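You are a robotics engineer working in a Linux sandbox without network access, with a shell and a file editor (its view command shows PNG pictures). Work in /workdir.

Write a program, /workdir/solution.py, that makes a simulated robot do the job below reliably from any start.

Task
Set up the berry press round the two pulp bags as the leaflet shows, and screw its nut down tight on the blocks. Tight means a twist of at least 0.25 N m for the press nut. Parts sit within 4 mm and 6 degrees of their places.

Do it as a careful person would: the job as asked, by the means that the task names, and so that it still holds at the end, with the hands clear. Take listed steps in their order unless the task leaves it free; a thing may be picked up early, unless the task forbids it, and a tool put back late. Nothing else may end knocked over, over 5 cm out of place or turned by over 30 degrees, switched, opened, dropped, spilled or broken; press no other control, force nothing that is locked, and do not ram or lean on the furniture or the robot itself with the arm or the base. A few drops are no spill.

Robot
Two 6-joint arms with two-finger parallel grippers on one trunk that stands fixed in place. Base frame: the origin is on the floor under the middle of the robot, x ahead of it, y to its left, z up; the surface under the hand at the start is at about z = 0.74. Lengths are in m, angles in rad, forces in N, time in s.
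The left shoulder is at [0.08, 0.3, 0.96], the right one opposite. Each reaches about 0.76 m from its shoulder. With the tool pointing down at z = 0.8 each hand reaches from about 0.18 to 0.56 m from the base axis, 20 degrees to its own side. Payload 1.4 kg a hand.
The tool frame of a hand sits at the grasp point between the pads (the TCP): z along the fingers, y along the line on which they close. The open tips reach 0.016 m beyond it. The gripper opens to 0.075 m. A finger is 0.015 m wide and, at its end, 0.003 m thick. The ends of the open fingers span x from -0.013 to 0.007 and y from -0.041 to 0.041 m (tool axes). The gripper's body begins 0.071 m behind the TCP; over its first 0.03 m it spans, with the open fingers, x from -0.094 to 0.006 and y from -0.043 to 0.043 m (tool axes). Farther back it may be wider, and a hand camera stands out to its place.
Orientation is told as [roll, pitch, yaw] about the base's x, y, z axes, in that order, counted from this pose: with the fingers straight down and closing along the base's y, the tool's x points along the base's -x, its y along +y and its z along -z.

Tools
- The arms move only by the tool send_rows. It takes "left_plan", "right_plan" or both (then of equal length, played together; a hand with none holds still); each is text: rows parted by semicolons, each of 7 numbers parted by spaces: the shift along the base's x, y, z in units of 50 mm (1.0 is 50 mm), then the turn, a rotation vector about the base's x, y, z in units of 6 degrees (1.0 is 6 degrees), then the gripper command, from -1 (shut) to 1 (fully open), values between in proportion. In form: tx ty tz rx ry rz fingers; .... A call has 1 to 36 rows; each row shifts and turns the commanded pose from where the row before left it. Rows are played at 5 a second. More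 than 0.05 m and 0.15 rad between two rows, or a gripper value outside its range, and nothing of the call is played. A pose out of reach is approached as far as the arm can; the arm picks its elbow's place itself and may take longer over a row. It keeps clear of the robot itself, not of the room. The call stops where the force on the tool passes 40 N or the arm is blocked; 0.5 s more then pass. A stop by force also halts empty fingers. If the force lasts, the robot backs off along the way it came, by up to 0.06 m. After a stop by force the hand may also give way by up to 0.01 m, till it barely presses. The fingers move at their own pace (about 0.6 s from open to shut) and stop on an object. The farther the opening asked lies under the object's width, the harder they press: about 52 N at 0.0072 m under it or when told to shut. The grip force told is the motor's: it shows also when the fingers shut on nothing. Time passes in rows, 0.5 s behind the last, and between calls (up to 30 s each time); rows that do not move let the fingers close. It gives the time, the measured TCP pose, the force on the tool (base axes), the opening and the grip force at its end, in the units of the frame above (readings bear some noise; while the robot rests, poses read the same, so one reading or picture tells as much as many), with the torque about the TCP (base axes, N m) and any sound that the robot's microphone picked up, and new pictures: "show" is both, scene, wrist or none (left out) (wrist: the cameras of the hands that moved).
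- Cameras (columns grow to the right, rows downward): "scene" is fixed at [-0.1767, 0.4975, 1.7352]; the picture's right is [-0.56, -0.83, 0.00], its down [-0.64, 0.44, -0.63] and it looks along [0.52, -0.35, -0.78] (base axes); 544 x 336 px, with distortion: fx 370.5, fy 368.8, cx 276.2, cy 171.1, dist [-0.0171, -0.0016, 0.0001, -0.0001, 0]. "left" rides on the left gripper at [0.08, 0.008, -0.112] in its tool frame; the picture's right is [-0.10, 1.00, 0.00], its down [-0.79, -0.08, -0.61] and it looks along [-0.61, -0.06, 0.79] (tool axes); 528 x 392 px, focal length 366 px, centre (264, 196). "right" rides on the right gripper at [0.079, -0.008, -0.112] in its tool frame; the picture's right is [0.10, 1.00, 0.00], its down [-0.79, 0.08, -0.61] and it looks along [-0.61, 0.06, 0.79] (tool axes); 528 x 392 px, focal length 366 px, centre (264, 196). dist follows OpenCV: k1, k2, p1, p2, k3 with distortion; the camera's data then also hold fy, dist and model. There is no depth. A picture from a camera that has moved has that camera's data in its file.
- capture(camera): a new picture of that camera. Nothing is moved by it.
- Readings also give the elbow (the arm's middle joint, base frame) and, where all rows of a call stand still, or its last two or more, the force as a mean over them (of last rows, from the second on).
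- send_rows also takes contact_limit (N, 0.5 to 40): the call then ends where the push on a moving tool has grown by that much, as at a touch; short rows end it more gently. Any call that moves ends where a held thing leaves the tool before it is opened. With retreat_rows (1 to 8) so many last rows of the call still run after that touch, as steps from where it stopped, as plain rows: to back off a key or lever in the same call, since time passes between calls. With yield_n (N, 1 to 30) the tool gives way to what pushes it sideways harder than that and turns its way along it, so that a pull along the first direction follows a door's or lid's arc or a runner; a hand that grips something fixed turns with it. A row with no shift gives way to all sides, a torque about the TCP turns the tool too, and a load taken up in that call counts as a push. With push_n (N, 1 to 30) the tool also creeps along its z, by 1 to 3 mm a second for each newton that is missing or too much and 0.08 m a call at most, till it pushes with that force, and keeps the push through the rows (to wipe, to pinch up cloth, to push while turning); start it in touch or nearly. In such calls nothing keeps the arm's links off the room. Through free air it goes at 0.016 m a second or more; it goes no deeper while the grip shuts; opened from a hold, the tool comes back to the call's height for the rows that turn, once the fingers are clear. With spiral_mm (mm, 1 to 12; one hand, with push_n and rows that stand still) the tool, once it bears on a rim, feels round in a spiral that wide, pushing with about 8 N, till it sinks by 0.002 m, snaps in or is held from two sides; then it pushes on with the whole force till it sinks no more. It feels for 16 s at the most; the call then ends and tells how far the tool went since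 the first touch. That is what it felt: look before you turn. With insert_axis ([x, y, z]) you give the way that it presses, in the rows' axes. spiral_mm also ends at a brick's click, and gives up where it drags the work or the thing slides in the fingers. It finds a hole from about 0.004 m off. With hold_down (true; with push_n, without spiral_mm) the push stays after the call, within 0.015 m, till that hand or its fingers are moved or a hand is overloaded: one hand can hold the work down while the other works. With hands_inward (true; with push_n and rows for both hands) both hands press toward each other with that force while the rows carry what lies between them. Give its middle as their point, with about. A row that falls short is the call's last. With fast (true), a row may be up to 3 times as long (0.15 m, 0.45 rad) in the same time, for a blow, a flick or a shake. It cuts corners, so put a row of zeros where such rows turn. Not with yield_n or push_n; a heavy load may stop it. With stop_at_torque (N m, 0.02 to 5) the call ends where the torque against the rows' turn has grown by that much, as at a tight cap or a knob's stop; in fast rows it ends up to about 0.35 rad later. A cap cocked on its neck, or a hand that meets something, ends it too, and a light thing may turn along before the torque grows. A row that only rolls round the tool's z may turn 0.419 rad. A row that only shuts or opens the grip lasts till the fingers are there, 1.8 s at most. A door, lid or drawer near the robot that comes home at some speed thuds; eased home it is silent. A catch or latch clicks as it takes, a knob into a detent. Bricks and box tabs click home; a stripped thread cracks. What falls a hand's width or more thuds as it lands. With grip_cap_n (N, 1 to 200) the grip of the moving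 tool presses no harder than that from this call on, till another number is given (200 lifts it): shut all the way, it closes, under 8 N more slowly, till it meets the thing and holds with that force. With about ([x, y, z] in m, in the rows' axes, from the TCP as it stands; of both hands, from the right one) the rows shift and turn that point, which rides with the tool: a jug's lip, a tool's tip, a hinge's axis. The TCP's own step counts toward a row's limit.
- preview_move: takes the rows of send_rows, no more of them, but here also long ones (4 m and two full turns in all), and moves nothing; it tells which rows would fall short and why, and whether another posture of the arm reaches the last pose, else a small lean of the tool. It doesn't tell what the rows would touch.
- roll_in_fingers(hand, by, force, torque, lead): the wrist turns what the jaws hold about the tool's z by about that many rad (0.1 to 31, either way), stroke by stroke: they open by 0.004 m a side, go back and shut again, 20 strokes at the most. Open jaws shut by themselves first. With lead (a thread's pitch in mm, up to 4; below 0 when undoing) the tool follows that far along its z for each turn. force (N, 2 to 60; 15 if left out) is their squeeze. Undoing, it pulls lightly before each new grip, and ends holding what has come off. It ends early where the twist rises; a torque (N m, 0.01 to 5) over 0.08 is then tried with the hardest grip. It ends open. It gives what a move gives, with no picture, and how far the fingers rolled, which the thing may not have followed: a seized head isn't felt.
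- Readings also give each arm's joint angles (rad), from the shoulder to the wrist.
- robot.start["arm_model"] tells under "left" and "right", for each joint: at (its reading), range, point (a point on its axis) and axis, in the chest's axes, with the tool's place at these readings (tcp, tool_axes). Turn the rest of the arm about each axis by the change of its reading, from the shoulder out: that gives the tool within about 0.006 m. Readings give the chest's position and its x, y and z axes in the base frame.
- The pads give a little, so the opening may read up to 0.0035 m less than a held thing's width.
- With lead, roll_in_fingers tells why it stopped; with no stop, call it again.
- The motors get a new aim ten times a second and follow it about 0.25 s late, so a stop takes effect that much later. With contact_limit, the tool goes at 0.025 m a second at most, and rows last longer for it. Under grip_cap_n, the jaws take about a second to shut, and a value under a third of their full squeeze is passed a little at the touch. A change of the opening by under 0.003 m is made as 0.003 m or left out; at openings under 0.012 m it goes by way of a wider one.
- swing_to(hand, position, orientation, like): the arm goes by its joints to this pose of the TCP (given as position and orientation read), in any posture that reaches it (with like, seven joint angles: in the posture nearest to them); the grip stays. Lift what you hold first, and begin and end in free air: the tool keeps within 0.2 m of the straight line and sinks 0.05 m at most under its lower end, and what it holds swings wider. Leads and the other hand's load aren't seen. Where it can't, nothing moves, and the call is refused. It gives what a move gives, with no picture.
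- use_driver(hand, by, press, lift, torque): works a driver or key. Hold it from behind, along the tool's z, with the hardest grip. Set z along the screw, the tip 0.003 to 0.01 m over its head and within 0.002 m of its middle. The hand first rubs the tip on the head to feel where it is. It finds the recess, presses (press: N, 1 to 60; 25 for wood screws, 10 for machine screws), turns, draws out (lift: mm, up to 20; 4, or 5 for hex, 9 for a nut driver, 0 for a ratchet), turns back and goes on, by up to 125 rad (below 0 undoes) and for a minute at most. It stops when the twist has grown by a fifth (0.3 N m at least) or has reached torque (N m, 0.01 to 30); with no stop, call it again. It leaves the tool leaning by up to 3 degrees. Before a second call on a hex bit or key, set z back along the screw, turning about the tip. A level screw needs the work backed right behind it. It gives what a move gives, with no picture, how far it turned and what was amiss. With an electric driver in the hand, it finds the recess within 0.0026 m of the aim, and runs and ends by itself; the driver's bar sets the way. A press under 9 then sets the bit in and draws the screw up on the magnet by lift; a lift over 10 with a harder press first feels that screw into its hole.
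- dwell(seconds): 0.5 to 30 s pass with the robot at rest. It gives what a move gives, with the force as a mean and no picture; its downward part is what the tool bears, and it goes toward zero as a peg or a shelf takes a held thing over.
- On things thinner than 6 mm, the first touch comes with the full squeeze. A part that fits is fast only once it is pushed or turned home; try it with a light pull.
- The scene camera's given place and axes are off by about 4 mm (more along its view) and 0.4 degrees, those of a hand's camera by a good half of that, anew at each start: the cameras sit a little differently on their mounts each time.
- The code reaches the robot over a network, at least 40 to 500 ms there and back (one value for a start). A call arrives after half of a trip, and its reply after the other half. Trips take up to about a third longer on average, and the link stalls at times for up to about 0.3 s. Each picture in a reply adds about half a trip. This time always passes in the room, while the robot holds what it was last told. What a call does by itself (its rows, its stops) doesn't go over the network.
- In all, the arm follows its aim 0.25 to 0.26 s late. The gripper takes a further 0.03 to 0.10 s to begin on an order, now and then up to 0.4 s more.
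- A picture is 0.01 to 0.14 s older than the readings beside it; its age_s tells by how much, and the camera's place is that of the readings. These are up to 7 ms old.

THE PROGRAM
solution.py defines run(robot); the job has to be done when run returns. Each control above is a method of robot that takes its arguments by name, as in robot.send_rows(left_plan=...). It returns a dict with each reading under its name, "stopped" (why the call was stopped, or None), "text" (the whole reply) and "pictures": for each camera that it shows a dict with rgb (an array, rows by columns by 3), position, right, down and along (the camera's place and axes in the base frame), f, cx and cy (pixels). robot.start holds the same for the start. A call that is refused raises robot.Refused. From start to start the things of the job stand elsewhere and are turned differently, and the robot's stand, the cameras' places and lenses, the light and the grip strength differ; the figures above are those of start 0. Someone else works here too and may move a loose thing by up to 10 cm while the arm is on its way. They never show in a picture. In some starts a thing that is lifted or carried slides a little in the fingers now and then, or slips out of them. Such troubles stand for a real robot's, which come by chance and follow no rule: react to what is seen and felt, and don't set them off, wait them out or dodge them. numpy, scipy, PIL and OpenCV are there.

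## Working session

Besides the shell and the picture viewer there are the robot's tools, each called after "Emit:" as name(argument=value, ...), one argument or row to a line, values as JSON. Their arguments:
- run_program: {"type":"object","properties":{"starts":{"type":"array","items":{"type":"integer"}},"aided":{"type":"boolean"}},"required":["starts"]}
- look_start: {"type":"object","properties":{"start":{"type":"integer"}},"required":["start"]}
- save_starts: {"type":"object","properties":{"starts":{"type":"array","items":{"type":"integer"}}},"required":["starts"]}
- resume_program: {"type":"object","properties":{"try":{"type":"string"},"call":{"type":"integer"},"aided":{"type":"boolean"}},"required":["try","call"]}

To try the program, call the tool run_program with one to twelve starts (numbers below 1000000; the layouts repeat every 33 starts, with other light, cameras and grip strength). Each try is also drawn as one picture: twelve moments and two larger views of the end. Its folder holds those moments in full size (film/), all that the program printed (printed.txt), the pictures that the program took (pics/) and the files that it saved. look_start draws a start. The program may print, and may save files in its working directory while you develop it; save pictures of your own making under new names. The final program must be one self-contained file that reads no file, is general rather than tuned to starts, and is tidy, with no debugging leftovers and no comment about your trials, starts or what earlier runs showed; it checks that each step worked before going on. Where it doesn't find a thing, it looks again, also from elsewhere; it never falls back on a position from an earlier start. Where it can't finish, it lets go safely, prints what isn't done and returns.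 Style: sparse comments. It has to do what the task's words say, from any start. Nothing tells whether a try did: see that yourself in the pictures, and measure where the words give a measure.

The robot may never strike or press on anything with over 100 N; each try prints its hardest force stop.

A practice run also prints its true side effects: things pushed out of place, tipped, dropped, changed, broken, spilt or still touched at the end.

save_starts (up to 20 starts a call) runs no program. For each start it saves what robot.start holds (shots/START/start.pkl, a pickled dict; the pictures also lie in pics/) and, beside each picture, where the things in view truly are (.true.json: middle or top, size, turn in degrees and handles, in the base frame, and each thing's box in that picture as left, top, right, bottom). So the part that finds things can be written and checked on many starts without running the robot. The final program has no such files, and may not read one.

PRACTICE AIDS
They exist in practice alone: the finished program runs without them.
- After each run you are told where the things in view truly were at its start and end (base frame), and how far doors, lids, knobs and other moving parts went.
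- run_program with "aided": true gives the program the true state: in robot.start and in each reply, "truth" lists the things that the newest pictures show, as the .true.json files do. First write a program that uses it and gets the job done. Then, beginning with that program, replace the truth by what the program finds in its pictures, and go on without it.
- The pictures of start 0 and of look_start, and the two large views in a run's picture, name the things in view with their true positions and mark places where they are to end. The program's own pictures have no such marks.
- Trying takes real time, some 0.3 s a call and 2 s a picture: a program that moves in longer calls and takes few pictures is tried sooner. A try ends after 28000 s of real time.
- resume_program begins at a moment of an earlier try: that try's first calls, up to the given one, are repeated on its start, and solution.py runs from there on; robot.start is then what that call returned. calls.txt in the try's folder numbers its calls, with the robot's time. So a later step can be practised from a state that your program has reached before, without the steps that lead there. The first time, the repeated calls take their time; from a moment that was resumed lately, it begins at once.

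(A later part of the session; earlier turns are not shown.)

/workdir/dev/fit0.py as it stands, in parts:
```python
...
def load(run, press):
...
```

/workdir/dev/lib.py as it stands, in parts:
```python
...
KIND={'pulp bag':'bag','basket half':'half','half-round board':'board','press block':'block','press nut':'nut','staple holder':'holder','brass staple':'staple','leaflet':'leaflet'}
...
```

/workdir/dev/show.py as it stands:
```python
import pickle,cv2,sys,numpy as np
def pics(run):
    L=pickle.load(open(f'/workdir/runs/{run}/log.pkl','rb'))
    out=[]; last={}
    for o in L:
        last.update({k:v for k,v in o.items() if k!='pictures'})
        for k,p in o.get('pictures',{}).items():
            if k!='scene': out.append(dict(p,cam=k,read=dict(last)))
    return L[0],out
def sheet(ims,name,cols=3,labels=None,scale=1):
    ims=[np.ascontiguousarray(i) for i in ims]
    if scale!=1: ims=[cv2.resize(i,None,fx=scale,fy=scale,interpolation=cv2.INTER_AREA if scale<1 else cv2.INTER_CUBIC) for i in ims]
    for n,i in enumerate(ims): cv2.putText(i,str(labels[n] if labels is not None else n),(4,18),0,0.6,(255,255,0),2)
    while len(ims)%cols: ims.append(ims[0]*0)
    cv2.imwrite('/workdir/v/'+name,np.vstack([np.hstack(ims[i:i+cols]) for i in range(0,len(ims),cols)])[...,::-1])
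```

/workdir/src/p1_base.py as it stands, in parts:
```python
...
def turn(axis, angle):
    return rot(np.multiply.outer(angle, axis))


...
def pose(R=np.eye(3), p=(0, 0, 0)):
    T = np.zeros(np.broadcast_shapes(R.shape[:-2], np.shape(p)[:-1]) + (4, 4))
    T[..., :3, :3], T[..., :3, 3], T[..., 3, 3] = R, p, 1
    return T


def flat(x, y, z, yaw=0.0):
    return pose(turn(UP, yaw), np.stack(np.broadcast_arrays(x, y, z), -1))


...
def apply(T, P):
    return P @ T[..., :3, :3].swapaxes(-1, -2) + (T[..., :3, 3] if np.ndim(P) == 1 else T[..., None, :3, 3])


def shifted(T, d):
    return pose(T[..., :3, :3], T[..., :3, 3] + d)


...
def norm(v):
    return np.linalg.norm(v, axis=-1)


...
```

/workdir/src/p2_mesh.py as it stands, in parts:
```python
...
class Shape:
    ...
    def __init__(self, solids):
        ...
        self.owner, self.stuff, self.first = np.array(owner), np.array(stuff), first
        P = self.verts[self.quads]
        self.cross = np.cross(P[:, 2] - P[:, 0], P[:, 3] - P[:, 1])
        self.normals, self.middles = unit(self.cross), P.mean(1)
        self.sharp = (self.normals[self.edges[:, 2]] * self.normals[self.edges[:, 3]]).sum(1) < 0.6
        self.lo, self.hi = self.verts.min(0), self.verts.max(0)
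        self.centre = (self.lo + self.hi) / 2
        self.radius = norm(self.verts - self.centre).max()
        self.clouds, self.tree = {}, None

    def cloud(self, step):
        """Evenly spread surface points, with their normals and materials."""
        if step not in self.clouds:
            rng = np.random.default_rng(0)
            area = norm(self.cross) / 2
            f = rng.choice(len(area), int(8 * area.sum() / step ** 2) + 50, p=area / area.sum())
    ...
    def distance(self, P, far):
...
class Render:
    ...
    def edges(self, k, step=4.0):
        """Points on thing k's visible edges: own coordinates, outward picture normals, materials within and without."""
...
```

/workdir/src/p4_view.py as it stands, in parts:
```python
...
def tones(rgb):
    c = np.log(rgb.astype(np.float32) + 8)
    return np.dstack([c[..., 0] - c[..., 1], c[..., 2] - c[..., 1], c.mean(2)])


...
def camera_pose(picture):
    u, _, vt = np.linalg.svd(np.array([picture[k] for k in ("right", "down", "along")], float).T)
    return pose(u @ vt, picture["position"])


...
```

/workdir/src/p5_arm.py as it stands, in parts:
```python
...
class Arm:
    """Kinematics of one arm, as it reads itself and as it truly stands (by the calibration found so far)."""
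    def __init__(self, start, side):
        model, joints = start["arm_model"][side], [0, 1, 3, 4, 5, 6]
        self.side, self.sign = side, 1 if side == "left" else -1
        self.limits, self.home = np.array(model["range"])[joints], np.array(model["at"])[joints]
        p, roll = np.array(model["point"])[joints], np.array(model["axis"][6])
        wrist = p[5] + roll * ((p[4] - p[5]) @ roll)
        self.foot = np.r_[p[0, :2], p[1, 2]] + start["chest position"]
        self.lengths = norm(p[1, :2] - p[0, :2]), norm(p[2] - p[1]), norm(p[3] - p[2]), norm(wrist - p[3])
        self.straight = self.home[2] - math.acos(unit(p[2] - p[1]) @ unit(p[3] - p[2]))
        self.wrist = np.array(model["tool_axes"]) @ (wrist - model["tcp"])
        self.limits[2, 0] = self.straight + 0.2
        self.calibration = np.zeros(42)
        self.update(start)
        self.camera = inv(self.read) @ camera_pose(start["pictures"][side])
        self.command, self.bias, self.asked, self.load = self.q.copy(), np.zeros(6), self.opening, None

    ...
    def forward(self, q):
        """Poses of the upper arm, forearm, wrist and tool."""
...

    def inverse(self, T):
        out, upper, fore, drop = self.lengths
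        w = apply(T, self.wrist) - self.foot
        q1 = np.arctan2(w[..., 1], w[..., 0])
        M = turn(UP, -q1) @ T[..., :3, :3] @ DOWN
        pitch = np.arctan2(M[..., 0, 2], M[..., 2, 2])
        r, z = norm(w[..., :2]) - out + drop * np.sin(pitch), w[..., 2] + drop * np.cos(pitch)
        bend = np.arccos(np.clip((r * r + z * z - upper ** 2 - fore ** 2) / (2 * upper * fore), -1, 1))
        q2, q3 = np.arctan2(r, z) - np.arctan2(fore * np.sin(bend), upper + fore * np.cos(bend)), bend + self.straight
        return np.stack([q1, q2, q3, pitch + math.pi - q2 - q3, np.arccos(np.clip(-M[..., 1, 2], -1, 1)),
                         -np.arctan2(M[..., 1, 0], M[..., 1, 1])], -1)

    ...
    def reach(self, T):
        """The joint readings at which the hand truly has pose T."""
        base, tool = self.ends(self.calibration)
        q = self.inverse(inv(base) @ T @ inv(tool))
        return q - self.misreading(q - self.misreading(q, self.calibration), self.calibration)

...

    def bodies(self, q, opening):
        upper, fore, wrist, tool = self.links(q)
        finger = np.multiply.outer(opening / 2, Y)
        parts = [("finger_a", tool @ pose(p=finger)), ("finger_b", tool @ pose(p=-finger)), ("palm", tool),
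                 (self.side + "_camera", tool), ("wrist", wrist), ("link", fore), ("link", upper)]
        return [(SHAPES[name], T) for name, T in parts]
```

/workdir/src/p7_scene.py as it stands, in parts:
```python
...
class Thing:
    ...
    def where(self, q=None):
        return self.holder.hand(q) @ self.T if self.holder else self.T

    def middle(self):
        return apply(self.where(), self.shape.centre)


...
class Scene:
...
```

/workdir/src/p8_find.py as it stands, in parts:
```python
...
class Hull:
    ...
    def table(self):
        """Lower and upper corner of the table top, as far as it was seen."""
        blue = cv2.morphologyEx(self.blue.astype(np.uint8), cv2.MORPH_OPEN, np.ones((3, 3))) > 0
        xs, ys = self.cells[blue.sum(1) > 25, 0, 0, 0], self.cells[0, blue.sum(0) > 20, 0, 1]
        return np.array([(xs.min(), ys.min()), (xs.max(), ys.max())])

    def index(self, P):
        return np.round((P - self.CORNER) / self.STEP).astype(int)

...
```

```bash
cd /workdir; cat > dev/layouts.py <<'E'
from lib import *
out={}
for s in range(33):
    st=pickle.load(open(f'/workdir/shots/{s}/start.pkl','rb'))
    tr={}
    for f in glob.glob(f'/workdir/shots/{s}/pics/*.true.json'):
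        j=json.load(open(f)); j=j if isinstance(j,list) else j.get('things',j)
        for t in j: tr[t['name'],tuple(t['centre'])]=t
    p=st['pictures']['scene']; rgb=p['rgb'].astype(float); t=tones(p['rgb'])
    m=((t[...,0]>0.62)&(t[...,1]<0.22)&(t[...,1]>-0.25)).astype(np.uint8)
    m=cv2.morphologyEx(m,cv2.MORPH_CLOSE,np.ones((5,5)))
    v,u=np.nonzero(m); eye=camera_pose(p)
    ray=np.c_[(u-p['cx'])/p['f'],(v-p['cy'])/p['f'],np.ones(len(u))]@eye[:3,:3].T
    P=eye[:3,3]+ray*((0.785-eye[2,3])/ray[:,2:])
    P=P[(abs(P[:,1])<0.3)&(P[:,0]>0.3)&(P[:,0]<0.75)]
    best=max(((x,y) for x in np.arange(0.39,0.66,0.01) for y in np.arange(-0.22,0.22,0.01)),key=lambda c:(norm(P[:,:2]-c)<0.105).sum()-2*((norm(P[:,:2]-c)>0.11)&(norm(P[:,:2]-c)<0.13)).sum()-0.001*((P[:,:2].mean(0)-c)**2).sum())
    things=[t for t in tr.values() if t['name'] in KIND]
    out[s]=dict(press=np.array(best),things=things)
    d=lambda k:' '.join('%.2f,%.2f,%d'%(*t['centre'][:2],t['yaw']) for t in things if KIND[t['name']]==k)
    print(s,np.round(best,2),len(things),'bag',d('bag'),'|half',d('half'),'|hold',d('holder'),'|brd',d('board'),'|blk',d('block'),'|nut',d('nut'))
pickle.dump(out,open('/workdir/dev/layouts.pkl','wb'))
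E
cd dev; python3 layouts.py
```

```text
0 [0.49 0.  ] 13 bag 0.60,-0.06,-63 0.56,0.15,44 |half 0.41,-0.40,-22 0.45,0.36,7 |hold 0.38,-0.18,-86 |brd 0.28,0.18,-121 0.31,0.39,-17 |blk 0.28,-0.23,-76 0.47,-0.20,152 |nut 0.33,0.04,-142
1 [ 0.5  -0.03] 13 bag 0.59,-0.15,-76 0.51,0.22,93 |half 0.60,-0.33,0 0.41,0.40,-23 |hold 0.31,-0.16,-95 |brd 0.29,0.22,-107 0.53,0.12,-113 |blk 0.41,-0.21,-33 0.44,-0.39,33 |nut 0.32,0.02,-112
2 [ 0.59 -0.02] 12 bag 0.53,-0.21,114 0.62,0.17,69 |half 0.72,-0.12,87 0.59,0.34,29 |hold 0.39,-0.24,-83 |brd 0.43,0.13,83 0.43,0.33,-47 |blk 0.37,-0.39,-71 0.50,-0.34,-115 |nut 0.40,0.00,114
3 [0.51 0.09] 13 bag 0.71,-0.10,137 0.55,0.19,180 |half 0.59,-0.34,-117 0.49,0.36,45 |hold 0.30,-0.14,-78 |brd 0.33,0.18,-129 0.31,0.40,43 |blk 0.40,-0.39,172 0.48,-0.14,57 |nut 0.33,0.00,0
4 [ 0.49 -0.08] 13 bag 0.50,-0.27,70 0.55,0.07,88 |half 0.62,-0.43,-57 0.55,0.24,2 |hold 0.38,-0.22,-74 |brd 0.42,0.13,-164 0.39,0.31,-155 |blk 0.29,-0.42,88 0.43,-0.43,-91 |nut 0.32,-0.06,-42
5 [ 0.49 -0.08] 13 bag 0.63,-0.17,-56 0.54,0.08,-177 |half 0.62,-0.43,73 0.50,0.31,156 |hold 0.27,-0.20,-90 |brd 0.34,0.14,70 0.34,0.31,-91 |blk 0.54,-0.27,-171 0.37,-0.33,82 |nut 0.34,-0.07,94
6 [0.49 0.03] 13 bag 0.43,-0.14,79 0.54,0.17,-62 |half 0.64,-0.12,-61 0.44,0.47,95 |hold 0.35,-0.01,-63 |brd 0.39,0.35,174 0.29,0.37,178 |blk 0.47,-0.24,-15 0.52,-0.36,160 |nut 0.35,0.23,-180
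7 [ 0.46 -0.08] 13 bag 0.42,-0.26,39 0.49,0.09,-32 |half 0.53,-0.45,-146 0.47,0.30,98 |hold 0.23,-0.26,-102 |brd 0.28,0.15,-78 0.28,0.29,146 |blk 0.24,-0.40,-91 0.35,-0.46,-31 |nut 0.29,0.00,77
8 [ 0.49 -0.02] 13 bag 0.53,-0.16,125 0.55,0.17,103 |half 0.57,-0.37,56 0.47,0.39,162 |hold 0.29,-0.06,-87 |brd 0.37,0.20,-88 0.33,0.33,-163 |blk 0.33,-0.20,-89 0.40,-0.32,-99 |nut 0.30,0.09,19
9 [0.5  0.04] 12 bag 0.46,-0.15,-151 0.58,0.25,8 |half 0.66,-0.08,56 0.52,0.41,-90 |hold 0.29,-0.14,-103 |brd 0.35,0.22,101 0.33,0.34,97 |blk 0.29,-0.29,122 0.41,-0.34,-99 |nut 
10 [ 0.49 -0.04] 12 bag 0.62,-0.15,180 0.53,0.11,71 |half 0.54,-0.28,-94 0.50,0.34,-46 |hold 0.33,-0.14,-108 |brd 0.34,0.16,103 0.33,0.31,-175 |blk 0.34,-0.27,57 0.40,-0.41,162 |nut 0.31,0.04,-95
11 [0.55 0.01] 12 bag 0.56,-0.15,57 0.61,0.21,88 |half 0.57,-0.38,-53 0.51,0.42,3 |hold 0.34,-0.10,-80 |brd 0.42,0.22,59 0.34,0.41,168 |blk 0.74,-0.08,-61 0.42,-0.25,94 |nut 
12 [ 0.49 -0.13] 13 bag 0.69,-0.21,-21 0.55,0.06,93 |half 0.53,-0.44,-137 0.54,0.23,171 |hold 0.28,-0.22,-96 |brd 0.38,0.12,73 0.40,0.24,78 |blk 0.37,-0.29,-51 0.36,-0.44,129 |nut 0.30,-0.07,141
13 [ 0.46 -0.02] 13 bag 0.44,-0.13,49 0.52,0.20,83 |half 0.57,-0.32,-54 0.49,0.39,128 |hold 0.33,-0.13,-106 |brd 0.35,0.21,61 0.30,0.41,-105 |blk 0.41,-0.36,-87 0.62,-0.09,162 |nut 0.34,0.02,76
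14 [0.51 0.03] 13 bag 0.62,-0.07,145 0.52,0.18,75 |half 0.59,-0.33,-96 0.55,0.38,173 |hold 0.34,-0.15,-84 |brd 0.33,0.26,65 0.38,0.41,-114 |blk 0.51,-0.20,-10 0.39,-0.31,-153 |nut 0.32,-0.01,23
15 [ 0.48 -0.07] 13 bag 0.45,-0.24,-61 0.48,0.20,-104 |half 0.63,-0.31,-65 0.50,0.36,119 |hold 0.27,-0.15,-89 |brd 0.38,0.10,90 0.32,0.30,57 |blk 0.37,-0.37,60 0.40,-0.48,151 |nut 0.35,-0.09,84
16 [0.5  0.03] 13 bag 0.56,-0.15,87 0.55,0.17,80 |half 0.59,-0.31,125 0.54,0.40,14 |hold 0.40,-0.15,-98 |brd 0.37,0.21,94 0.35,0.35,72 |blk 0.33,-0.18,108 0.33,-0.32,-127 |nut 0.32,0.02,-51
17 [ 0.48 -0.02] 13 bag 0.46,-0.21,-77 0.59,-0.14,159 |half 0.52,-0.44,7 0.43,0.38,-121 |hold 0.33,-0.21,-89 |brd 0.34,0.14,-42 0.34,0.26,89 |blk 0.27,-0.31,-92 0.38,-0.41,92 |nut 0.30,-0.04,159
18 [ 0.54 -0.07] 13 bag 0.73,-0.09,-64 0.56,0.11,37 |half 0.48,-0.40,17 0.50,0.38,38 |hold 0.30,-0.23,-91 |brd 0.37,0.16,81 0.32,0.31,99 |blk 0.37,-0.35,76 0.50,-0.18,63 |nut 0.32,-0.04,-3
19 [ 0.51 -0.07] 13 bag 0.54,-0.23,-17 0.57,0.16,46 |half 0.42,-0.44,-127 0.58,0.32,113 |hold 0.35,-0.18,-70 |brd 0.37,0.18,103 0.39,0.35,-6 |blk 0.37,-0.30,-179 0.43,-0.10,81 |nut 0.35,0.05,-72
20 [0.49 0.07] 12 bag 0.49,-0.12,116 0.56,0.19,-102 |half 0.71,-0.26,96 0.47,0.42,-176 |hold 0.31,-0.14,-87 |brd 0.41,0.23,91 0.34,0.43,151 |blk 0.34,-0.33,-73 0.56,-0.29,97 |nut 
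21 [ 0.54 -0.03] 13 bag 0.48,-0.20,103 0.60,0.18,-69 |half 0.59,-0.37,162 0.54,0.33,92 |hold 0.32,-0.17,-87 |brd 0.42,0.19,56 0.37,0.35,133 |blk 0.43,-0.39,21 0.75,-0.13,119 |nut 0.39,0.04,52
22 [ 0.49 -0.04] 13 bag 0.60,-0.15,17 0.51,0.15,-80 |half 0.56,-0.35,-174 0.51,0.36,47 |hold 0.28,-0.23,-94 |brd 0.33,0.13,-89 0.34,0.28,-135 |blk 0.34,-0.47,-67 0.48,-0.36,-91 |nut 0.34,0.02,167
23 [0.54 0.02] 12 bag 0.44,-0.15,-165 0.58,0.22,85 |half 0.62,-0.30,105 0.56,0.37,106 |hold 0.34,-0.17,-104 |brd 0.36,0.21,77 0.40,0.40,161 |blk 0.35,-0.43,71 0.46,-0.31,-76 |nut 0.37,0.08,130
24 [0.51 0.02] 13 bag 0.63,-0.19,112 0.48,0.23,-67 |half 0.44,-0.31,163 0.53,0.38,97 |hold 0.28,-0.15,-98 |brd 0.32,0.17,-44 0.34,0.40,-34 |blk 0.27,-0.33,-86 0.40,-0.16,-170 |nut 0.32,0.01,81
25 [ 0.45 -0.06] 13 bag 0.41,-0.20,-108 0.61,-0.10,93 |half 0.57,-0.39,-26 0.50,0.30,63 |hold 0.30,-0.21,-93 |brd 0.31,0.24,-165 0.47,0.16,-109 |blk 0.29,-0.38,-77 0.42,-0.41,-84 |nut 0.33,-0.03,28
26 [ 0.53 -0.08] 13 bag 0.69,-0.23,-3 0.56,0.12,144 |half 0.53,-0.28,-108 0.45,0.34,-121 |hold 0.38,-0.32,-82 |brd 0.39,0.11,-103 0.38,0.21,-84 |blk 0.64,-0.40,144 0.39,-0.15,176 |nut 0.34,-0.04,72
27 [0.55 0.03] 13 bag 0.68,-0.07,173 0.49,0.23,119 |half 0.60,-0.37,6 0.56,0.34,87 |hold 0.39,-0.08,-74 |brd 0.35,0.23,27 0.45,0.47,-110 |blk 0.44,-0.40,-15 0.38,-0.22,-105 |nut 0.39,0.08,-137
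28 [ 0.49 -0.06] 13 bag 0.60,-0.21,-32 0.51,0.12,66 |half 0.39,-0.25,21 0.54,0.31,19 |hold 0.28,-0.25,-89 |brd 0.32,0.15,85 0.34,0.28,14 |blk 0.27,-0.45,-109 0.52,-0.40,-17 |nut 0.32,-0.01,-35
29 [ 0.49 -0.04] 13 bag 0.55,-0.18,69 0.55,0.17,-78 |half 0.49,-0.39,-129 0.47,0.34,-96 |hold 0.34,-0.22,-88 |brd 0.34,0.17,-60 0.30,0.35,-21 |blk 0.32,-0.42,52 0.41,-0.23,84 |nut 0.34,-0.02,80
30 [0.55 0.02] 13 bag 0.57,-0.12,-90 0.56,0.22,78 |half 0.72,-0.34,-120 0.57,0.37,-178 |hold 0.32,-0.10,-87 |brd 0.36,0.36,96 0.38,0.27,69 |blk 0.35,-0.25,-125 0.40,-0.07,-96 |nut 0.37,0.07,-58
31 [ 0.56 -0.08] 12 bag 0.65,-0.26,37 0.58,0.14,-127 |half 0.51,-0.35,-174 0.56,0.32,61 |hold 0.38,-0.20,-78 |brd 0.38,0.10,108 0.39,0.31,-17 |blk 0.45,-0.52,149 0.36,-0.37,-109 |nut 0.37,-0.02,156
32 [0.52 0.16] 13 bag 0.61,-0.01,-41 0.58,0.32,78 |half 0.53,-0.28,4 0.55,0.51,-150 |hold 0.47,-0.07,-103 |brd 0.37,0.33,-148 0.40,0.49,86 |blk 0.35,-0.27,75 0.43,-0.23,109 |nut 0.38,0.13,-27
```

```bash
cd /workdir; python3 - <<'E'
import re
p='src/p2_mesh.py'; s=open(p).read()
s=s.replace('''        self.clouds, self.tree = {}, None
''','''        self.clouds, self.tree = {}, None
        corners = self.verts[self.edges[self.sharp, :2]]
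        step = max(4 * MM, self.radius / 16)
        line = np.vstack([np.linspace(a, b, int(3 * norm(b - a) / step) + 2) for a, b in corners])
        line = line[np.unique(np.floor(line / step), axis=0, return_index=True)[1]]
        self.probes = np.vstack([line, self.cloud(self.radius / 5)[0]])
''')
open(p,'w').write(s)
p='src/p5_arm.py'; s=open(p).read()
s=s.replace('''        self.limits[2, 0] = self.straight + 0.2
''','''        self.limits[2, 0], self.limits[4] = self.straight + 0.15, (0.25, math.pi - 0.25)
''')
s=s.replace('''    def inverse(self, T):
''','''    def inverse(self, T, least_bend=0.0):
''')
s=s.replace('''(2 * upper * fore), -1, 1))''','''(2 * upper * fore), -1, math.cos(least_bend)))''')
s=s.replace('''    def bodies(self, q, opening):
''','''    def raised(self, q, rise, pull):
        """The posture with the hand that much higher and nearer to the shoulder, as far as the joints allow."""
        shift = rise * UP - pull * np.array([math.cos(q[0]), math.sin(q[0]), 0])
        return np.clip(self.inverse(shifted(self.forward(q)[3], shift), 0.3), self.limits[:, 0] + 0.04, self.limits[:, 1] - 0.04)

    def bodies(self, q, opening):
''')
open(p,'w').write(s)
E
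cat > src/p90_plan.py <<'E'


# ---------------------------------------------------------------- planning

BACK = pose(p=(0, 0, -0.05))
LIFT = 0.032 * UP
PICK_GAP, RELEASE_GAP = 0.02, 0.008


def contacts(kind):
    """Where fingertips may hold a thing: point, closing direction, width (mm) and cost."""
    if kind == "bag":
        for y, z in itertools.product(range(-32, 33, 8), (38, 48)):
            outer = math.sqrt(62 ** 2 - max(abs(y) - 6, 0) ** 2)
            yield ((outer + 10) / 2, y, z), X, outer - 10, (y / 24) ** 2 + (z - 38) / 25
    elif kind == "half":
        for a in STAVES * DEG:
            out = turn(UP, a) @ X
            yield 70.5 * out + 86.5 * UP, out, 8.6, a * a
    elif kind == "staple":
        for y, z in itertools.product((-3, 0, 3), (32, 36)):
            yield (0, y, z), X, 32.6, abs(y) / 10 + (z - 32) / 10
    elif kind == "board":
        for y, z in itertools.product(range(-30, 31, 10), (23, 27)):
            yield (34, y, z), X, 17.2, (y / 28) ** 2 + (z - 23) / 10
    elif kind == "block":
        for x, z in itertools.product(range(-45, 46, 9), (11, 16)):
            yield (x, 0, z), Y, 25.6, (x / 36) ** 2 + (z - 11) / 15
    elif kind == "nut":
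        for z in (17, 22):
            yield (0, 0, z), Y, 33.8, (z - 17) / 15


class Grips:
    """All tool poses at which a kind of thing can be held, in the thing's own frame."""

    def __init__(self, kind):
        rows = []
        for (point, closing, width, cost), tilt, sign in itertools.product(contacts(kind), np.arange(-84, 85, 7), (1, -1)):
            y, z = sign * closing, turn(closing, tilt * DEG) @ -UP
            T = pose(np.c_[np.cross(y, z), y, z], np.multiply(point, MM) - 11 * MM * z)
            rows.append((T, width * MM, cost + (tilt / 65) ** 2))
        T, width, cost = map(np.array, zip(*rows))
        finger = np.multiply.outer(width + RELEASE_GAP, Y) / 2
        parts = [("finger_a", T @ pose(p=finger)), ("finger_b", T @ pose(p=-finger)), ("palm", T), ("left_camera", T)]
        free = np.min([SHAPES[kind].distance(apply(S, SHAPES[name].probes), 0.003).min(1) for name, S in parts], 0) > 0.002
        self.T, self.width, self.cost = T[free], width[free], cost[free]


GRIPS = {kind: Grips(kind) for kind in ("bag", "half", "staple", "board", "block", "nut")}


def apart(shape, T, obstacles, far):
    """The least distance from a shape, at each of the poses T, to some (shape, pose) pairs."""
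    least = np.full(len(T), far)
    for obstacle, S in obstacles:
        M = inv(S) @ T
        c = apply(M, shape.centre)
        near = norm(c - np.clip(c, obstacle.lo, obstacle.hi)) < shape.radius + least
        if near.any():
            least[near] = np.minimum(least[near], obstacle.distance(apply(M[near], shape.probes), least[near].max()).min(1))
    return least


class Site:
    """A place to put a thing: its pose, which may follow the estimate, and the way in as shifts from that pose."""

    def __init__(self, where, entry, final=False):
        self.where, self.entry, self.final = where, np.array(entry), final


class Planner:
    def __init__(self, scene):
        self.scene, self.rng = scene, np.random.default_rng(0)

    def obstacles(self, skip=()):
        return [(t.shape, t.where()) for t in self.scene.things if t not in skip] + [(SHAPES["shelf"], pose())]

    def room(self, shape, T, obstacles, far, floor=TABLE):
        """Like apart(), but also minds the table top and the walls along its far and right edges."""
        P = apply(T, shape.probes)
        (_, right), (back, _) = self.scene.table
        planes = np.min([P[..., 2] - floor, back - P[..., 0], P[..., 1] - right], 0).min(1)
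        return np.minimum(planes, apart(shape, T, obstacles, far))

    def clearance(self, arm, q, opening, skip=(), far=0.015, others=(), load=None):
        """The free space round an arm and its load at each posture; `others` are further (shape, pose) pairs."""
        bodies = arm.bodies(q, opening)
        obstacles = self.obstacles([*skip, load]) + list(others)
        moving = bodies[:6] + ([(load.shape, bodies[2][1] @ load.T)] if load else [])
        least = np.full(len(q), far)
        for k, (shape, T) in enumerate(moving):
            own = [] if k in (4, 5) else bodies[6:] if k == 2 else bodies[5:]
            least = np.minimum(least, self.room(shape, T, obstacles + own, far, TABLE - 0.003 * (k < 2)))
        return least

    def other_arm(self, arm):
        return [body for a in self.scene.arms if a is not arm for body in a.bodies(a.q, a.opening)]

    def route(self, arm, goal, start=None):
        """The corners of a short clear joint path, or None."""
        start = arm.q if start is None else start
        opening = arm.opening if arm.load else max(arm.opening, arm.asked)
        free = lambda q: self.clearance(arm, q, opening, (), 0.025, self.other_arm(arm), arm.load)
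        ends = np.minimum(free(np.array([start, goal])) * 0.6, 0.012) - 0.001
        heights = [arm.forward(q)[3][2, 3] for q in (start, goal)]
        ways = [[]] + [[arm.raised(q, max(level - z, 0), pull * (level > z)) for q, z in zip((start, goal), heights)]
                       for level in np.arange(0.82, 1.12, 0.03) for pull in (0, 0.05, 0.1)]
        for _ in range(150):
            via = [arm.raised(start + (goal - start) * t, self.rng.uniform(0, 0.22), self.rng.uniform(-0.04, 0.16))
                   for t in (0, self.rng.uniform(0.2, 0.8), 1)]
            via = np.clip(via + self.rng.normal(0, 0.08, (3, 6)), arm.limits[:, 0] + 0.04, arm.limits[:, 1] - 0.04)
            ways.append(list(via[self.rng.random(3) < 0.7]))
        ways = [np.array([start, *way, goal]) for way in ways]
        lengths = [norm(np.diff(way, axis=0) * (0.5, 0.5, 0.35, 0.2, 0.15, 0.08)) for way in ways]
        order = np.argsort([length.sum() + 0.15 * (k > 30) for k, length in enumerate(lengths)])
        for margin in (0.02, 0.008):
            for k in order:
                along = np.r_[0, np.cumsum(lengths[k] + 1e-9)]
                for step in (0.045, 0.009):
                    at = np.arange(step / 2, along[-1], step)
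                    q = np.array([np.interp(at, along, column) for column in ways[k].T]).T
                    needed = np.minimum(np.minimum(ends[0] + 0.15 * at, ends[1] + 0.15 * (along[-1] - at)), margin)
                    if len(q) and (free(q) < needed).any():
                        break
                else:
                    return ways[k][1:]
        return None

    def reach_cost(self, arm, at, shifts):
        """How hard it is to reach tool poses, to back off from them and to shift them; and those postures."""
        q = arm.reach(np.array([at, at @ BACK] + [shifted(at, d) for d in shifts]))
        slack = arm.slack(q).min(0)
        return np.where(slack > 0.04, np.maximum(1 - slack / 0.35, 0) ** 2, np.inf), q

    def grip_cost(self, arm, thing, T, shifts, allowed, picking):
        """The cost of each allowed grip on a thing at pose T, with the clearance of the hand in it."""
        grips = GRIPS[thing.kind]
        cost, q = self.reach_cost(arm, T @ grips.T, shifts)
        cost[~allowed] = np.inf
        ok = np.flatnonzero(np.isfinite(cost))
        q = np.concatenate([q, (q[:1] + q[1:2]) / 2])[:, ok]
        opening = np.minimum(grips.width[ok] + (PICK_GAP if picking else RELEASE_GAP), WIDEST)
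        least = np.full(len(ok), 0.015)
        for posture in q:
            live = least > 0.003
            if live.any():
                least[live] = np.minimum(least[live], self.clearance(arm, posture[live], opening[live], [thing]))
        cost[ok] += np.where(least > 0.003, 2.5 * (1 - least / 0.015) ** 2, np.inf)
        return cost

    def spots(self, thing):
        """Free poses on the table where a thing could be put down for a new grip."""
        rests = [pose(turn(X, s * math.pi / 2), (0, 0, 0.0044)) for s in (1, -1)] if thing.kind == "staple" else [pose()]
        (near, right), (_, left) = self.scene.table + [[0.02], [-0.02]]
        x, y, yaw = (a.ravel() for a in np.meshgrid(np.arange(0.24, 0.52, 0.04), np.arange(-0.44, 0.45, 0.04), np.arange(0, 360, 20) * DEG))
        T = np.vstack([flat(x, y, TABLE, yaw) @ pose(p=-apply(rest, thing.shape.centre) * (1, 1, 0)) @ rest for rest in rests])
        T = T[self.rng.permutation(len(T))[:1500]]
        P = apply(T, thing.shape.probes[::4])
        T = T[(P[..., 0].min(1) > near) & (P[..., 1].min(1) > right) & (P[..., 1].max(1) < left)]
        return T[apart(thing.shape, T, self.obstacles([thing]), 0.016) > 0.015][:500]

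    def choose(self, things, sites):
        """The next move toward one of the sites: arm, thing, grip and site, which may be a stop on the table."""
        grips, arms = GRIPS[things[0].kind], self.scene.arms
        every = np.ones(len(grips.T), bool)
        picks = {(arm, t): self.grip_cost(arm, t, t.where(), [LIFT], every, True) + grips.cost for arm in arms for t in things}
        puts = {(arm, s): self.grip_cost(arm, things[0], s.where(), s.entry, every, False) for arm in arms for s in sites}
        moves = [(picks[arm, t] + puts[arm, s], arm, t, s) for arm in arms for t in things for s in sites]
        cost, arm, thing, site = min(moves, key=lambda move: move[0].min())
        best = cost.min(), (arm, thing, int(cost.argmin()), site)
        onward = {arm: np.min([puts[arm, s] for s in sites], 0) + grips.cost for arm in arms}
        if best[0] > min(c.min() for c in onward.values()) + 3:
            best = min([best] + [self.stopover(t, {a: picks[a, t] for a in arms}, onward) for t in things], key=lambda b: b[0])
        return best[1] if np.isfinite(best[0]) else None

    def stopover(self, thing, inward, onward):
        """The cheapest spot where a grip that can take the thing now gives way to one that can put it in its place."""
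        grips, spots, stages = GRIPS[thing.kind], self.spots(thing), []
        for costs in (inward, onward):
            stage = {}
            for arm, cost in costs.items():
                which = np.argsort(cost)[:min(np.isfinite(cost).sum(), 24)]
                if len(which) and len(spots):
                    stage[arm] = which, cost[which] + self.reach_cost(arm, spots[:, None] @ grips.T[which], [LIFT])[0]
            if not stage:
                return np.inf, None
            stages.append(stage)
        rough = sum(np.min([cost.min(1) for _, cost in stage.values()], 0) for stage in stages)
        way = 2 * norm(apply(spots, thing.shape.centre) - thing.middle()) + 1.5
        best = np.inf, None
        for k in np.argsort(rough + way)[:25]:
            if rough[k] + way[k] > best[0] - 0.3 or not np.isfinite(rough[k]):
                break
            first, second = ({arm: costs[arm] + self.grip_cost(arm, thing, spots[k], [LIFT], np.isin(np.arange(len(grips.T)), which), picking)
                              for arm, (which, _) in stage.items()} for stage, costs, picking in zip(stages, (inward, onward), (False, True)))
            arm = min(first, key=lambda a: first[a].min())
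            total = first[arm].min() + min(c.min() for c in second.values()) + way[k]
            if total < best[0]:
                best = total, (arm, thing, int(first[arm].argmin()), Site(lambda T=spots[k]: T, [LIFT]))
        return best
E
cat > src/p91_goals.py <<'E'


# ---------------------------------------------------------------- what the leaflet shows

# kind: height over the table, and the way in as (outward, upward) shifts, all in mm
PLACES = dict(
    bag=(PLATFORM, [(12, 45), (3, 10)]),
    half=(FLOOR, [(12, 40), (3, 9)]),
    staple=(FLOOR + SOCKET[2] - 24, [(0, 40), (0, 28)]),
    board=(PLATFORM + BAG_HEIGHT, [(4, 48), (0.8, 34)]),
    block=(PLATFORM + BAG_HEIGHT + BOARD_HEIGHT, [(6, 28), (1, 7)]),
)


def place_of(scene, kind, side):
    """Where a part belongs. Half-round parts lie on either side of the rib, the others at its two ends."""
    offset = dict(staple=SOCKET[1], block=24).get(kind, 0)
    return scene.things[0].T @ flat(side * offset * MM, 0, PLACES[kind][0] * MM, side * math.pi / 2)


def sites_of(scene, kind, side):
    round_part = kind in ("bag", "half", "board")
    out = side * scene.things[0].T[:3, 1 if round_part else 0]
    entry = [(a * out + b * UP) * MM for a, b in PLACES[kind][1]]
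    early = (0, 0, 0.008 * (kind == "staple"))
    return [Site(lambda yaw=yaw: place_of(scene, kind, side) @ flat(*early, yaw), np.subtract(entry, early), True)
            for yaw in ((0,) if round_part else (0, math.pi))]
E
cat > dev/t4.py <<'E'
from lib import *
L=pickle.load(open('/workdir/dev/layouts.pkl','rb'))
PARK=np.array([0.2, -0.08, 1.71, 1.36, 1.75, 0.61])
def build(s):
    st=pickle.load(open(f'/workdir/shots/{s}/start.pkl','rb'))
    arms=[Arm(st,x) for x in SIDES]; sc=Scene(arms)
    for a in arms: a.q=PARK if a.sign>0 else PARK*[-1,1,1,1,-1,-1]+[0,0,0,0,math.pi,0]
    px,py=np.round((L[s]['press']-(0.49,0.03))/0.05)*0.05+(0.49,0.03)
    sc.add('press',flat(px,py,TABLE),STANDING); sc.table=np.array([(0.2,-0.65),(0.95,0.62)])
    for t in L[s]['things']:
        k=KIND[t['name']]; T=flat(*t['centre'][:2],t['foot_top_z'][0],t['yaw']*DEG)@pose(p=-SHAPES[k].centre*(1,1,0))
        sc.add(k,T,STANDING)
    return sc
def tilt(G): return round(math.acos(-G[2,2])/DEG)
if __name__=='__main__':
  print({k:len(g.T) for k,g in GRIPS.items()},{k:len(v.probes) for k,v in SHAPES.items()})
  for s in map(int,sys.argv[1:]):
    sc=build(s); pl=Planner(sc); out=[]; t0=time.time()
    for kind in PLACES:
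        sides=[1,-1]
        while sides:
            things=[t for t in sc.of(kind) if not t.placed]
            if not things: out.append(kind+' none'); break
            use=sides if kind in('bag','half','board') else sides[:1]
            S={x:sd for sd in use for x in sites_of(sc,kind,sd)}
            m=pl.choose(things,list(S))
            if m is None:
                can=[np.isfinite(pl.grip_cost(a,t,t.where(),[LIFT],np.ones(len(GRIPS[kind].T),bool),True)).sum() for t in things for a in sc.arms]
                out.append('%s FAIL%s'%(kind.upper(),[int(c) for c in can])); t=things[0]; t.T=place_of(sc,kind,sides.pop(0)); t.placed=True; continue
            arm,t,g,site=m; G=GRIPS[kind].T[g]
            out.append('%s%s%s%d'%(kind[:3],'' if site.final else '~',arm.side[0].upper(),tilt(G)))
            t.T=site.where()
            if site.final: t.placed=True; t.T=place_of(sc,kind,S[site]); sides.remove(S[site])
            if len(out)>40: break
    print(s,sc.things[0].T[:2,3],' '.join(out),'%.0fs'%(time.time()-t0),flush=True)
E
cd dev; time python3 t4.py 0 2 11
```

```text
{'bag': 752, 'half': 81, 'staple': 300, 'board': 416, 'block': 972, 'nut': 86} {'press': 701, 'bag': 310, 'half': 1092, 'board': 391, 'staple': 239, 'nut': 493, 'block': 286, 'holder': 322, 'loaded_holder': 489, 'leaflet': 336, 'finger_a': 428, 'finger_b': 432, 'palm': 528, 'left_camera': 283, 'right_camera': 282, 'wrist': 437, 'link': 232, 'shelf': 246}
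0 [ 0.49 -0.02] bag~L14 bagL49 BAG FAIL[0, 0] halR14 halL14 staR35 staR14 boaL42 boa~L0 boaR49 bloR21 bloR28 10s
2 [ 0.59 -0.02] bagR49 bag~L28 bagR49 hal~L21 halR28 HALF FAIL[0, 0] STAPLE FAIL[0, 39, 6, 41] staR21 boaL49 boaL49 BLOCK FAIL[1, 373, 0, 457] bloR42 5s
11 [0.54 0.03] bagL49 bag~R14 bagL49 halR28 halL21 STAPLE FAIL[36, 28, 46, 22] staL14 boaL49 boa~L0 boaR49 bloR42 BLOCK FAIL[0, 0] 9s
real	0m25.602s
user	0m25.488s
sys	0m0.240s
```

```bash
cd /workdir; python3 - <<'E'
p='src/p90_plan.py'; s=open(p).read()
a=s.index('def contacts(kind):'); b=s.index('        T, width, cost = map(np.array')
s=s[:a]+'''def contacts(kind):
    """Where fingertips may hold a thing: place, height of the tips, closing direction, width (mm) and cost."""
    if kind == "bag":
        for y, z in itertools.product(range(-32, 33, 8), (34, 43)):
            outer = math.sqrt(62 ** 2 - max(abs(y) - 8, 0) ** 2)
            yield ((outer + 10) / 2, y, z), X, outer - 10, (y / 24) ** 2 + (z - 34) / 25
    elif kind == "half":
        for a in STAVES * DEG:
            out = turn(UP, a) @ X
            yield 70.5 * out + 80.5 * UP, out, 8.6, a * a
    elif kind == "staple":
        for y, z in itertools.product((-4, 0, 4), (27, 32)):
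            yield (0, y, z), X, 32.6, abs(y) / 10 + (z - 27) / 10
    elif kind == "board":
        for y, z in itertools.product(range(-30, 31, 10), (18, 23)):
            yield (34, y, z), X, 17.2, (y / 28) ** 2 + (z - 18) / 10
    elif kind == "block":
        for x, z in itertools.product(range(-45, 46, 9), (5, 11)):
            yield (x, 0, z), Y, 25.6, (x / 36) ** 2 + (z - 5) / 15
    elif kind == "nut":
        for z in (10, 16):
            yield (0, 0, z), Y, 33.8, (z - 10) / 15


class Grips:
    """All tool poses at which a kind of thing can be held, in the thing's own frame."""

    def __init__(self, kind):
        rows, tip = [], SHAPES["finger_a"].cloud(MM)[0]
        tip = tip[tip[:, 2] > -0.006] * (1, 0, 1)
        for (point, closing, width, cost), tilt, sign in itertools.product(contacts(kind), np.arange(-84, 85, 7), (1, -1)):
            y, z = sign * closing, turn(closing, tilt * DEG) @ -UP
            R = np.c_[np.cross(y, z), y, z]
            pad = tip @ R.T
            pad = pad[pad[:, 2] - pad[:, 2].min() < SHAPES[kind].hi[2] - point[2] * MM]
            middle = np.r_[(pad.min(0) + pad.max(0))[:2] / 2, pad[:, 2].min()]
            rows.append((pose(R, np.multiply(point, MM) - middle), width * MM, cost + (tilt / 65) ** 2))
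'''+s[b:]
open(p,'w').write(s)
p='dev/t4.py'; s=open(p).read()
s=s.replace('''    sc.add('press',flat(px,py,TABLE),STANDING); sc.table''','''    pr=sc.add('press',flat(px,py,TABLE),STANDING); sc.table''')
s=s.replace('''    return sc
''','''    C=np.array([(px+a,py+b) for a in(-.05,0,.05) for b in(-.05,0,.05)]); C=C[np.argsort(norm(C-L[s]['press']))]
    d=apart(pr.shape,flat(*C.T,TABLE),[(t.shape,t.T) for t in sc.things[1:]],0.01)
    pr.T=flat(*C[np.argmax(d>0.006)],TABLE)
    return sc
''')
open(p,'w').write(s)
E
cat > dev/t5.py <<'E'
from t4 import *
print({k:len(g.T) for k,g in GRIPS.items()})
print(sorted(set(int(tilt(G)) for G in GRIPS['half'].T)))
for s,kind in((2,'staple'),(11,'staple'),(2,'block'),(2,'half')):
    sc=build(s); pl=Planner(sc)
    for k in PLACES:
        if k==kind: break
        for t,sd in zip(sc.of(k),(1,-1)): t.T=place_of(sc,k,sd)
    g=GRIPS[kind]; t=sc.of(kind)[0]
    for arm in sc.arms:
        site=sites_of(sc,kind,1)[0]
        T=site.where() if kind!='half' else t.where(); entry=site.entry if kind!='half' else [LIFT]
        c,q=pl.reach_cost(arm,T@g.T,entry); ok=np.isfinite(c)
        cl=np.array([pl.clearance(arm,x[ok],g.width[ok]+0.008,[t]) for x in q]) if ok.any() else np.zeros((1,0))
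        print(s,kind,arm.side,T[:3,3],'best slack',arm.slack(q).min(0).max().round(2),'reach',ok.sum(),sorted(set(int(tilt(G)) for G in g.T[ok])),'clear',cl.max(1,initial=0)*1e3, cl.min(0).max(initial=0)*1e3)
E
cd dev; python3 t5.py
```

```text
{'bag': 747, 'half': 186, 'staple': 300, 'board': 563, 'block': 949, 'nut': 92}
[0, 7, 14, 21, 28, 35, 42, 49, 56, 63, 70, 77, 84]
2 staple left [ 0.673 -0.02   0.842] best slack 0.68 reach 24 [63, 70, 77, 84] clear [ 0.372 14.709 11.212  0.734] 0.3720148249207907
2 staple right [ 0.673 -0.02   0.842] best slack 0.77 reach 30 [56, 63, 70, 77, 84] clear [ 0.728 15.    15.    15.   ] 0.7281096262473634
11 staple left [0.623 0.03  0.842] best slack 0.79 reach 38 [42, 49, 56, 63, 70, 77, 84] clear [12.717 15.    15.    15.   ] 12.717332323508499
11 staple right [0.623 0.03  0.842] best slack 0.7 reach 30 [56, 63, 70, 77, 84] clear [ 0.728 15.    15.    15.   ] 0.7281096262473302
2 block left [ 0.614 -0.02   0.88 ] best slack 0.04 reach 1 [77] clear [ 0.578 15.     3.618  0.452] 0.45223147681647563
2 block right [ 0.614 -0.02   0.88 ] best slack 0.01 reach 0 [] clear [0.] 0.0
2 half left [ 0.718 -0.157  0.74 ] best slack -0.15 reach 0 [] clear [0.] 0.0
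2 half right [ 0.718 -0.157  0.74 ] best slack 0.72 reach 8 [49, 56, 63, 70, 77] clear [15. 15. 15.] 15.0
```

```bash
cd /workdir; python3 - <<'E'
p='src/p90_plan.py'; s=open(p).read()
s=s.replace('''    def __init__(self, where, entry, final=False):
        self.where, self.entry, self.final = where, np.array(entry), final
''','''    def __init__(self, where, entry, side=None, cost=0.0):
        self.where, self.entry, self.side, self.cost = where, np.array(entry), side, cost
''')
s=s.replace("s.entry, every, False) for arm","s.entry, every, False) + s.cost for arm")
open(p,'w').write(s)
p='src/p91_goals.py'; s=open(p).read()
a=s.index('def sites_of')
s=s[:a]+'''def sites_of(scene, kind, side):
    """The poses at which a part may be let go: a staple may slide home, and a block may tip flat on its edge."""
    round_part = kind in ("bag", "half", "board")
    out = side * scene.things[0].T[:3, 1 if round_part else 0]
    entry = np.array([(a * out + b * UP) * MM for a, b in PLACES[kind][1]])
    variants = [(pose(), entry, 0.0)]
    if kind == "staple":
        variants = [(pose(p=h * MM * UP), entry - h * MM * UP, cost) for h, cost in ((5, 0.0), (11, 0.8), (18, 2.0))]
    elif kind == "block":
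        edge = pose(p=side * SHAPES[kind].hi[1] * Y)
        variants += [(edge @ pose(turn(X, -side * a * DEG)) @ inv(edge), entry, 1 + a / 10) for a in (14, 27)]
    return [Site(lambda T=T @ flat(0, 0, 0, yaw): place_of(scene, kind, side) @ T, way, side, cost)
            for T, way, cost in variants for yaw in ((0,) if round_part else (0, math.pi))]
'''
open(p,'w').write(s)
p='dev/t4.py'; s=open(p).read()
s=s.replace("'' if site.final else '~'","('+%.1f'%site.cost if site.cost else '') if site.side else '~'").replace("if site.final:","if site.side:")
open(p,'w').write(s)
E
cd dev; (python3 t4.py $(seq 0 2 32) > /tmp/a.txt & python3 t4.py $(seq 1 2 31) > /tmp/b.txt; wait); sort -n /tmp/a.txt /tmp/b.txt | tail -n +3
```

```text
{'bag': 747, 'half': 186, 'staple': 300, 'board': 563, 'block': 949, 'nut': 92} {'press': 701, 'bag': 310, 'half': 1092, 'board': 391, 'staple': 239, 'nut': 493, 'block': 286, 'holder': 322, 'loaded_holder': 489, 'leaflet': 336, 'finger_a': 428, 'finger_b': 432, 'palm': 528, 'left_camera': 283, 'right_camera': 282, 'wrist': 437, 'link': 232, 'shelf': 246}
1 [ 0.49 -0.02] bagL49 bagR49 halL35 halR35 STAPLE FAIL[13, 49, 19, 33] staR14 boaL56 boa~L0 boaR56 bloR42 bloR35 15s
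2 [ 0.59 -0.02] bagL49 bag~R7 bagL49 halL35 hal~R49 halR28 sta+2.0R56 staR21 boaL56 boaR56 blo+2.4R56 bloR56 11s
3 [0.49 0.03] bagR49 bagL42 halL14 halR21 STAPLE FAIL[17, 43, 59, 29] staL7 boaL42 boaL35 bloR42 bloR35 15s
4 [ 0.49 -0.07] bagR49 bag~L21 bagR49 halL28 halR35 staR35 staR14 boaL56 boa~L7 boaR56 bloR42 bloR35 15s
5 [ 0.49 -0.07] bagL49 bag~R28 bagL49 halL21 hal~R28 halR14 STAPLE FAIL[0, 40, 17, 25] staR0 boa~L0 boaL56 boa~L0 boaR56 bloR42 bloR21 22s
6 [0.49 0.03] bagL49 bag~L14 bagL49 halL14 halR35 staL35 staR21 boaL42 boa~L7 boaR56 bloR42 bloR35 16s
7 [ 0.44 -0.07] bagR49 bag~L0 bagR49 halR7 halL14 STAPLE FAIL[0, 47, 0, 48] staR0 boaR56 boa~L7 boaR56 bloR35 bloR14 20s
8 [ 0.49 -0.02] bagL49 bag~R7 bagR42 halL14 hal~R14 halR14 STAPLE FAIL[41, 21, 32, 20] staR7 boaR56 boaR56 bloL42 bloR28 18s
9 [0.49 0.03] bagL49 bagL42 halL28 halR35 STAPLE FAIL[0, 48, 18, 55] staL7 boaR56 boa~L0 boaR56 bloR21 bloR28 16s
10 [ 0.49 -0.02] BAG FAIL[0, 0, 0, 0] BAG FAIL[0, 0] halR14 halL7 sta+2.0L56 staple none boaR49 boa~L0 boaR56 bloR42 bloR35 14s
11 [0.54 0.03] bagL49 bag~R14 bagL49 halR28 halL21 sta+2.0R56 staL14 boaL56 boa~L0 boaR56 bloR42 BLOCK FAIL[0, 0] 16s
12 [ 0.49 -0.12] bagL49 BAG FAIL[0, 0] halR7 halL35 STAPLE FAIL[0, 44, 8, 24] staR7 boaR56 boa~L0 boaR56 bloR42 bloR7 15s
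13 [0.49 0.03] bagL49 bag~R7 bagR49 halL14 halR21 STAPLE FAIL[12, 54, 29, 75] staL14 boaL42 boa~L0 boaR56 bloR42 BLOCK FAIL[0, 0] 20s
14 [ 0.49 -0.02] bagL49 bag~R42 bagL49 halR14 halL21 STAPLE FAIL[23, 54, 61, 27] staR14 boaL56 boa~L0 boaL56 bloR42 bloR35 17s
15 [ 0.54 -0.07] bagL49 bag~R0 bagL49 halR28 halL35 STAPLE FAIL[10, 37, 28, 30] staR7 boaL56 boa~L0 boaR56 bloR35 bloR42 16s
16 [0.49 0.03] bagR49 bag~L14 bagR49 halL21 halR28 staL35 staR14 boaR56 boa~L0 boaR56 bloL42 bloR35 14s
17 [ 0.49 -0.02] bagR49 bagR49 halR28 halL35 STAPLE FAIL[0, 51, 28, 49] staR14 boaR56 boa~L0 boaL56 bloR42 bloR28 15s
18 [ 0.49 -0.07] bagL49 bagR49 halR21 halL28 STAPLE FAIL[0, 48, 17, 37] staR7 boaR56 boa~L0 boaR56 bloR28 bloR35 15s
19 [ 0.54 -0.02] bagL49 bagR42 halR21 halL28 staR49 staR14 boaR56 boaL42 blo+2.4R35 bloR21 13s
20 [0.49 0.03] bagL49 bagR49 halL14 hal~R42 halR21 STAPLE FAIL[31, 46, 49, 36] staL14 boaL56 boa~L0 boaR56 bloR42 bloR35 17s
21 [ 0.54 -0.02] bagL49 bagR49 halL28 halR28 STAPLE FAIL[12, 49, 45, 41] staR14 boaL56 boa~L0 boaR56 bloR56 BLOCK FAIL[0, 0] 14s
22 [ 0.49 -0.02] bagL49 BAG FAIL[0, 0] halR14 halL14 STAPLE FAIL[0, 47, 8, 45] staR7 boaL56 boa~L0 boaR56 bloR42 bloR35 16s
23 [ 0.54 -0.02] bagL49 bagL49 halL28 hal~R21 halR21 sta+2.0L56 staple none boaL42 boa~L0 boaR56 bloR56 bloR21 15s
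24 [0.49 0.03] bagL49 bag~R28 bagR49 halL14 halR21 STAPLE FAIL[0, 45, 12, 42] staL7 boaR56 boa~L0 boaR56 bloL42 bloR35 17s
25 [ 0.44 -0.07] bagR49 bagR49 halL14 halR35 STAPLE FAIL[0, 44, 19, 17] staR7 boaR56 boaL56 bloR35 bloR35 17s
26 [ 0.54 -0.07] bagR42 BAG FAIL[0, 0] halR14 halL49 staR42 staR14 boaR56 boa~L0 boaR56 bloR56 bloR35 13s
27 [0.54 0.03] bagL49 BAG FAIL[0, 0] halL21 hal~R35 halR28 staL49 staL14 boaL56 boaL56 bloR42 bloR42 12s
28 [ 0.49 -0.07] bagR49 bagL49 halR14 halL21 STAPLE FAIL[0, 45, 0, 43] staR7 boaR49 boa~L0 boaR56 bloR42 bloR35 15s
29 [ 0.54 -0.02] bagL49 bagR49 halR21 halL35 STAPLE FAIL[0, 54, 25, 54] staR14 boaR56 boa~L0 boaR56 bloR56 bloR35 13s
30 [0.54 0.03] bagL49 bagR49 halL21 halR49 STAPLE FAIL[50, 49, 53, 38] staL14 boaL42 boa~L14 boaL56 bloR42 bloR42 15s
31 [ 0.54 -0.07] bagL49 bag~R21 bagL49 halR14 halL35 staR42 staR14 boaL56 boaR56 bloR56 bloR28 11s
32 [0.54 0.18] bagR56 BAG FAIL[0, 0] halL28 halR56 staL35 staL28 boaL56 boaL56 blo+2.4L35 bloL42 9s
```

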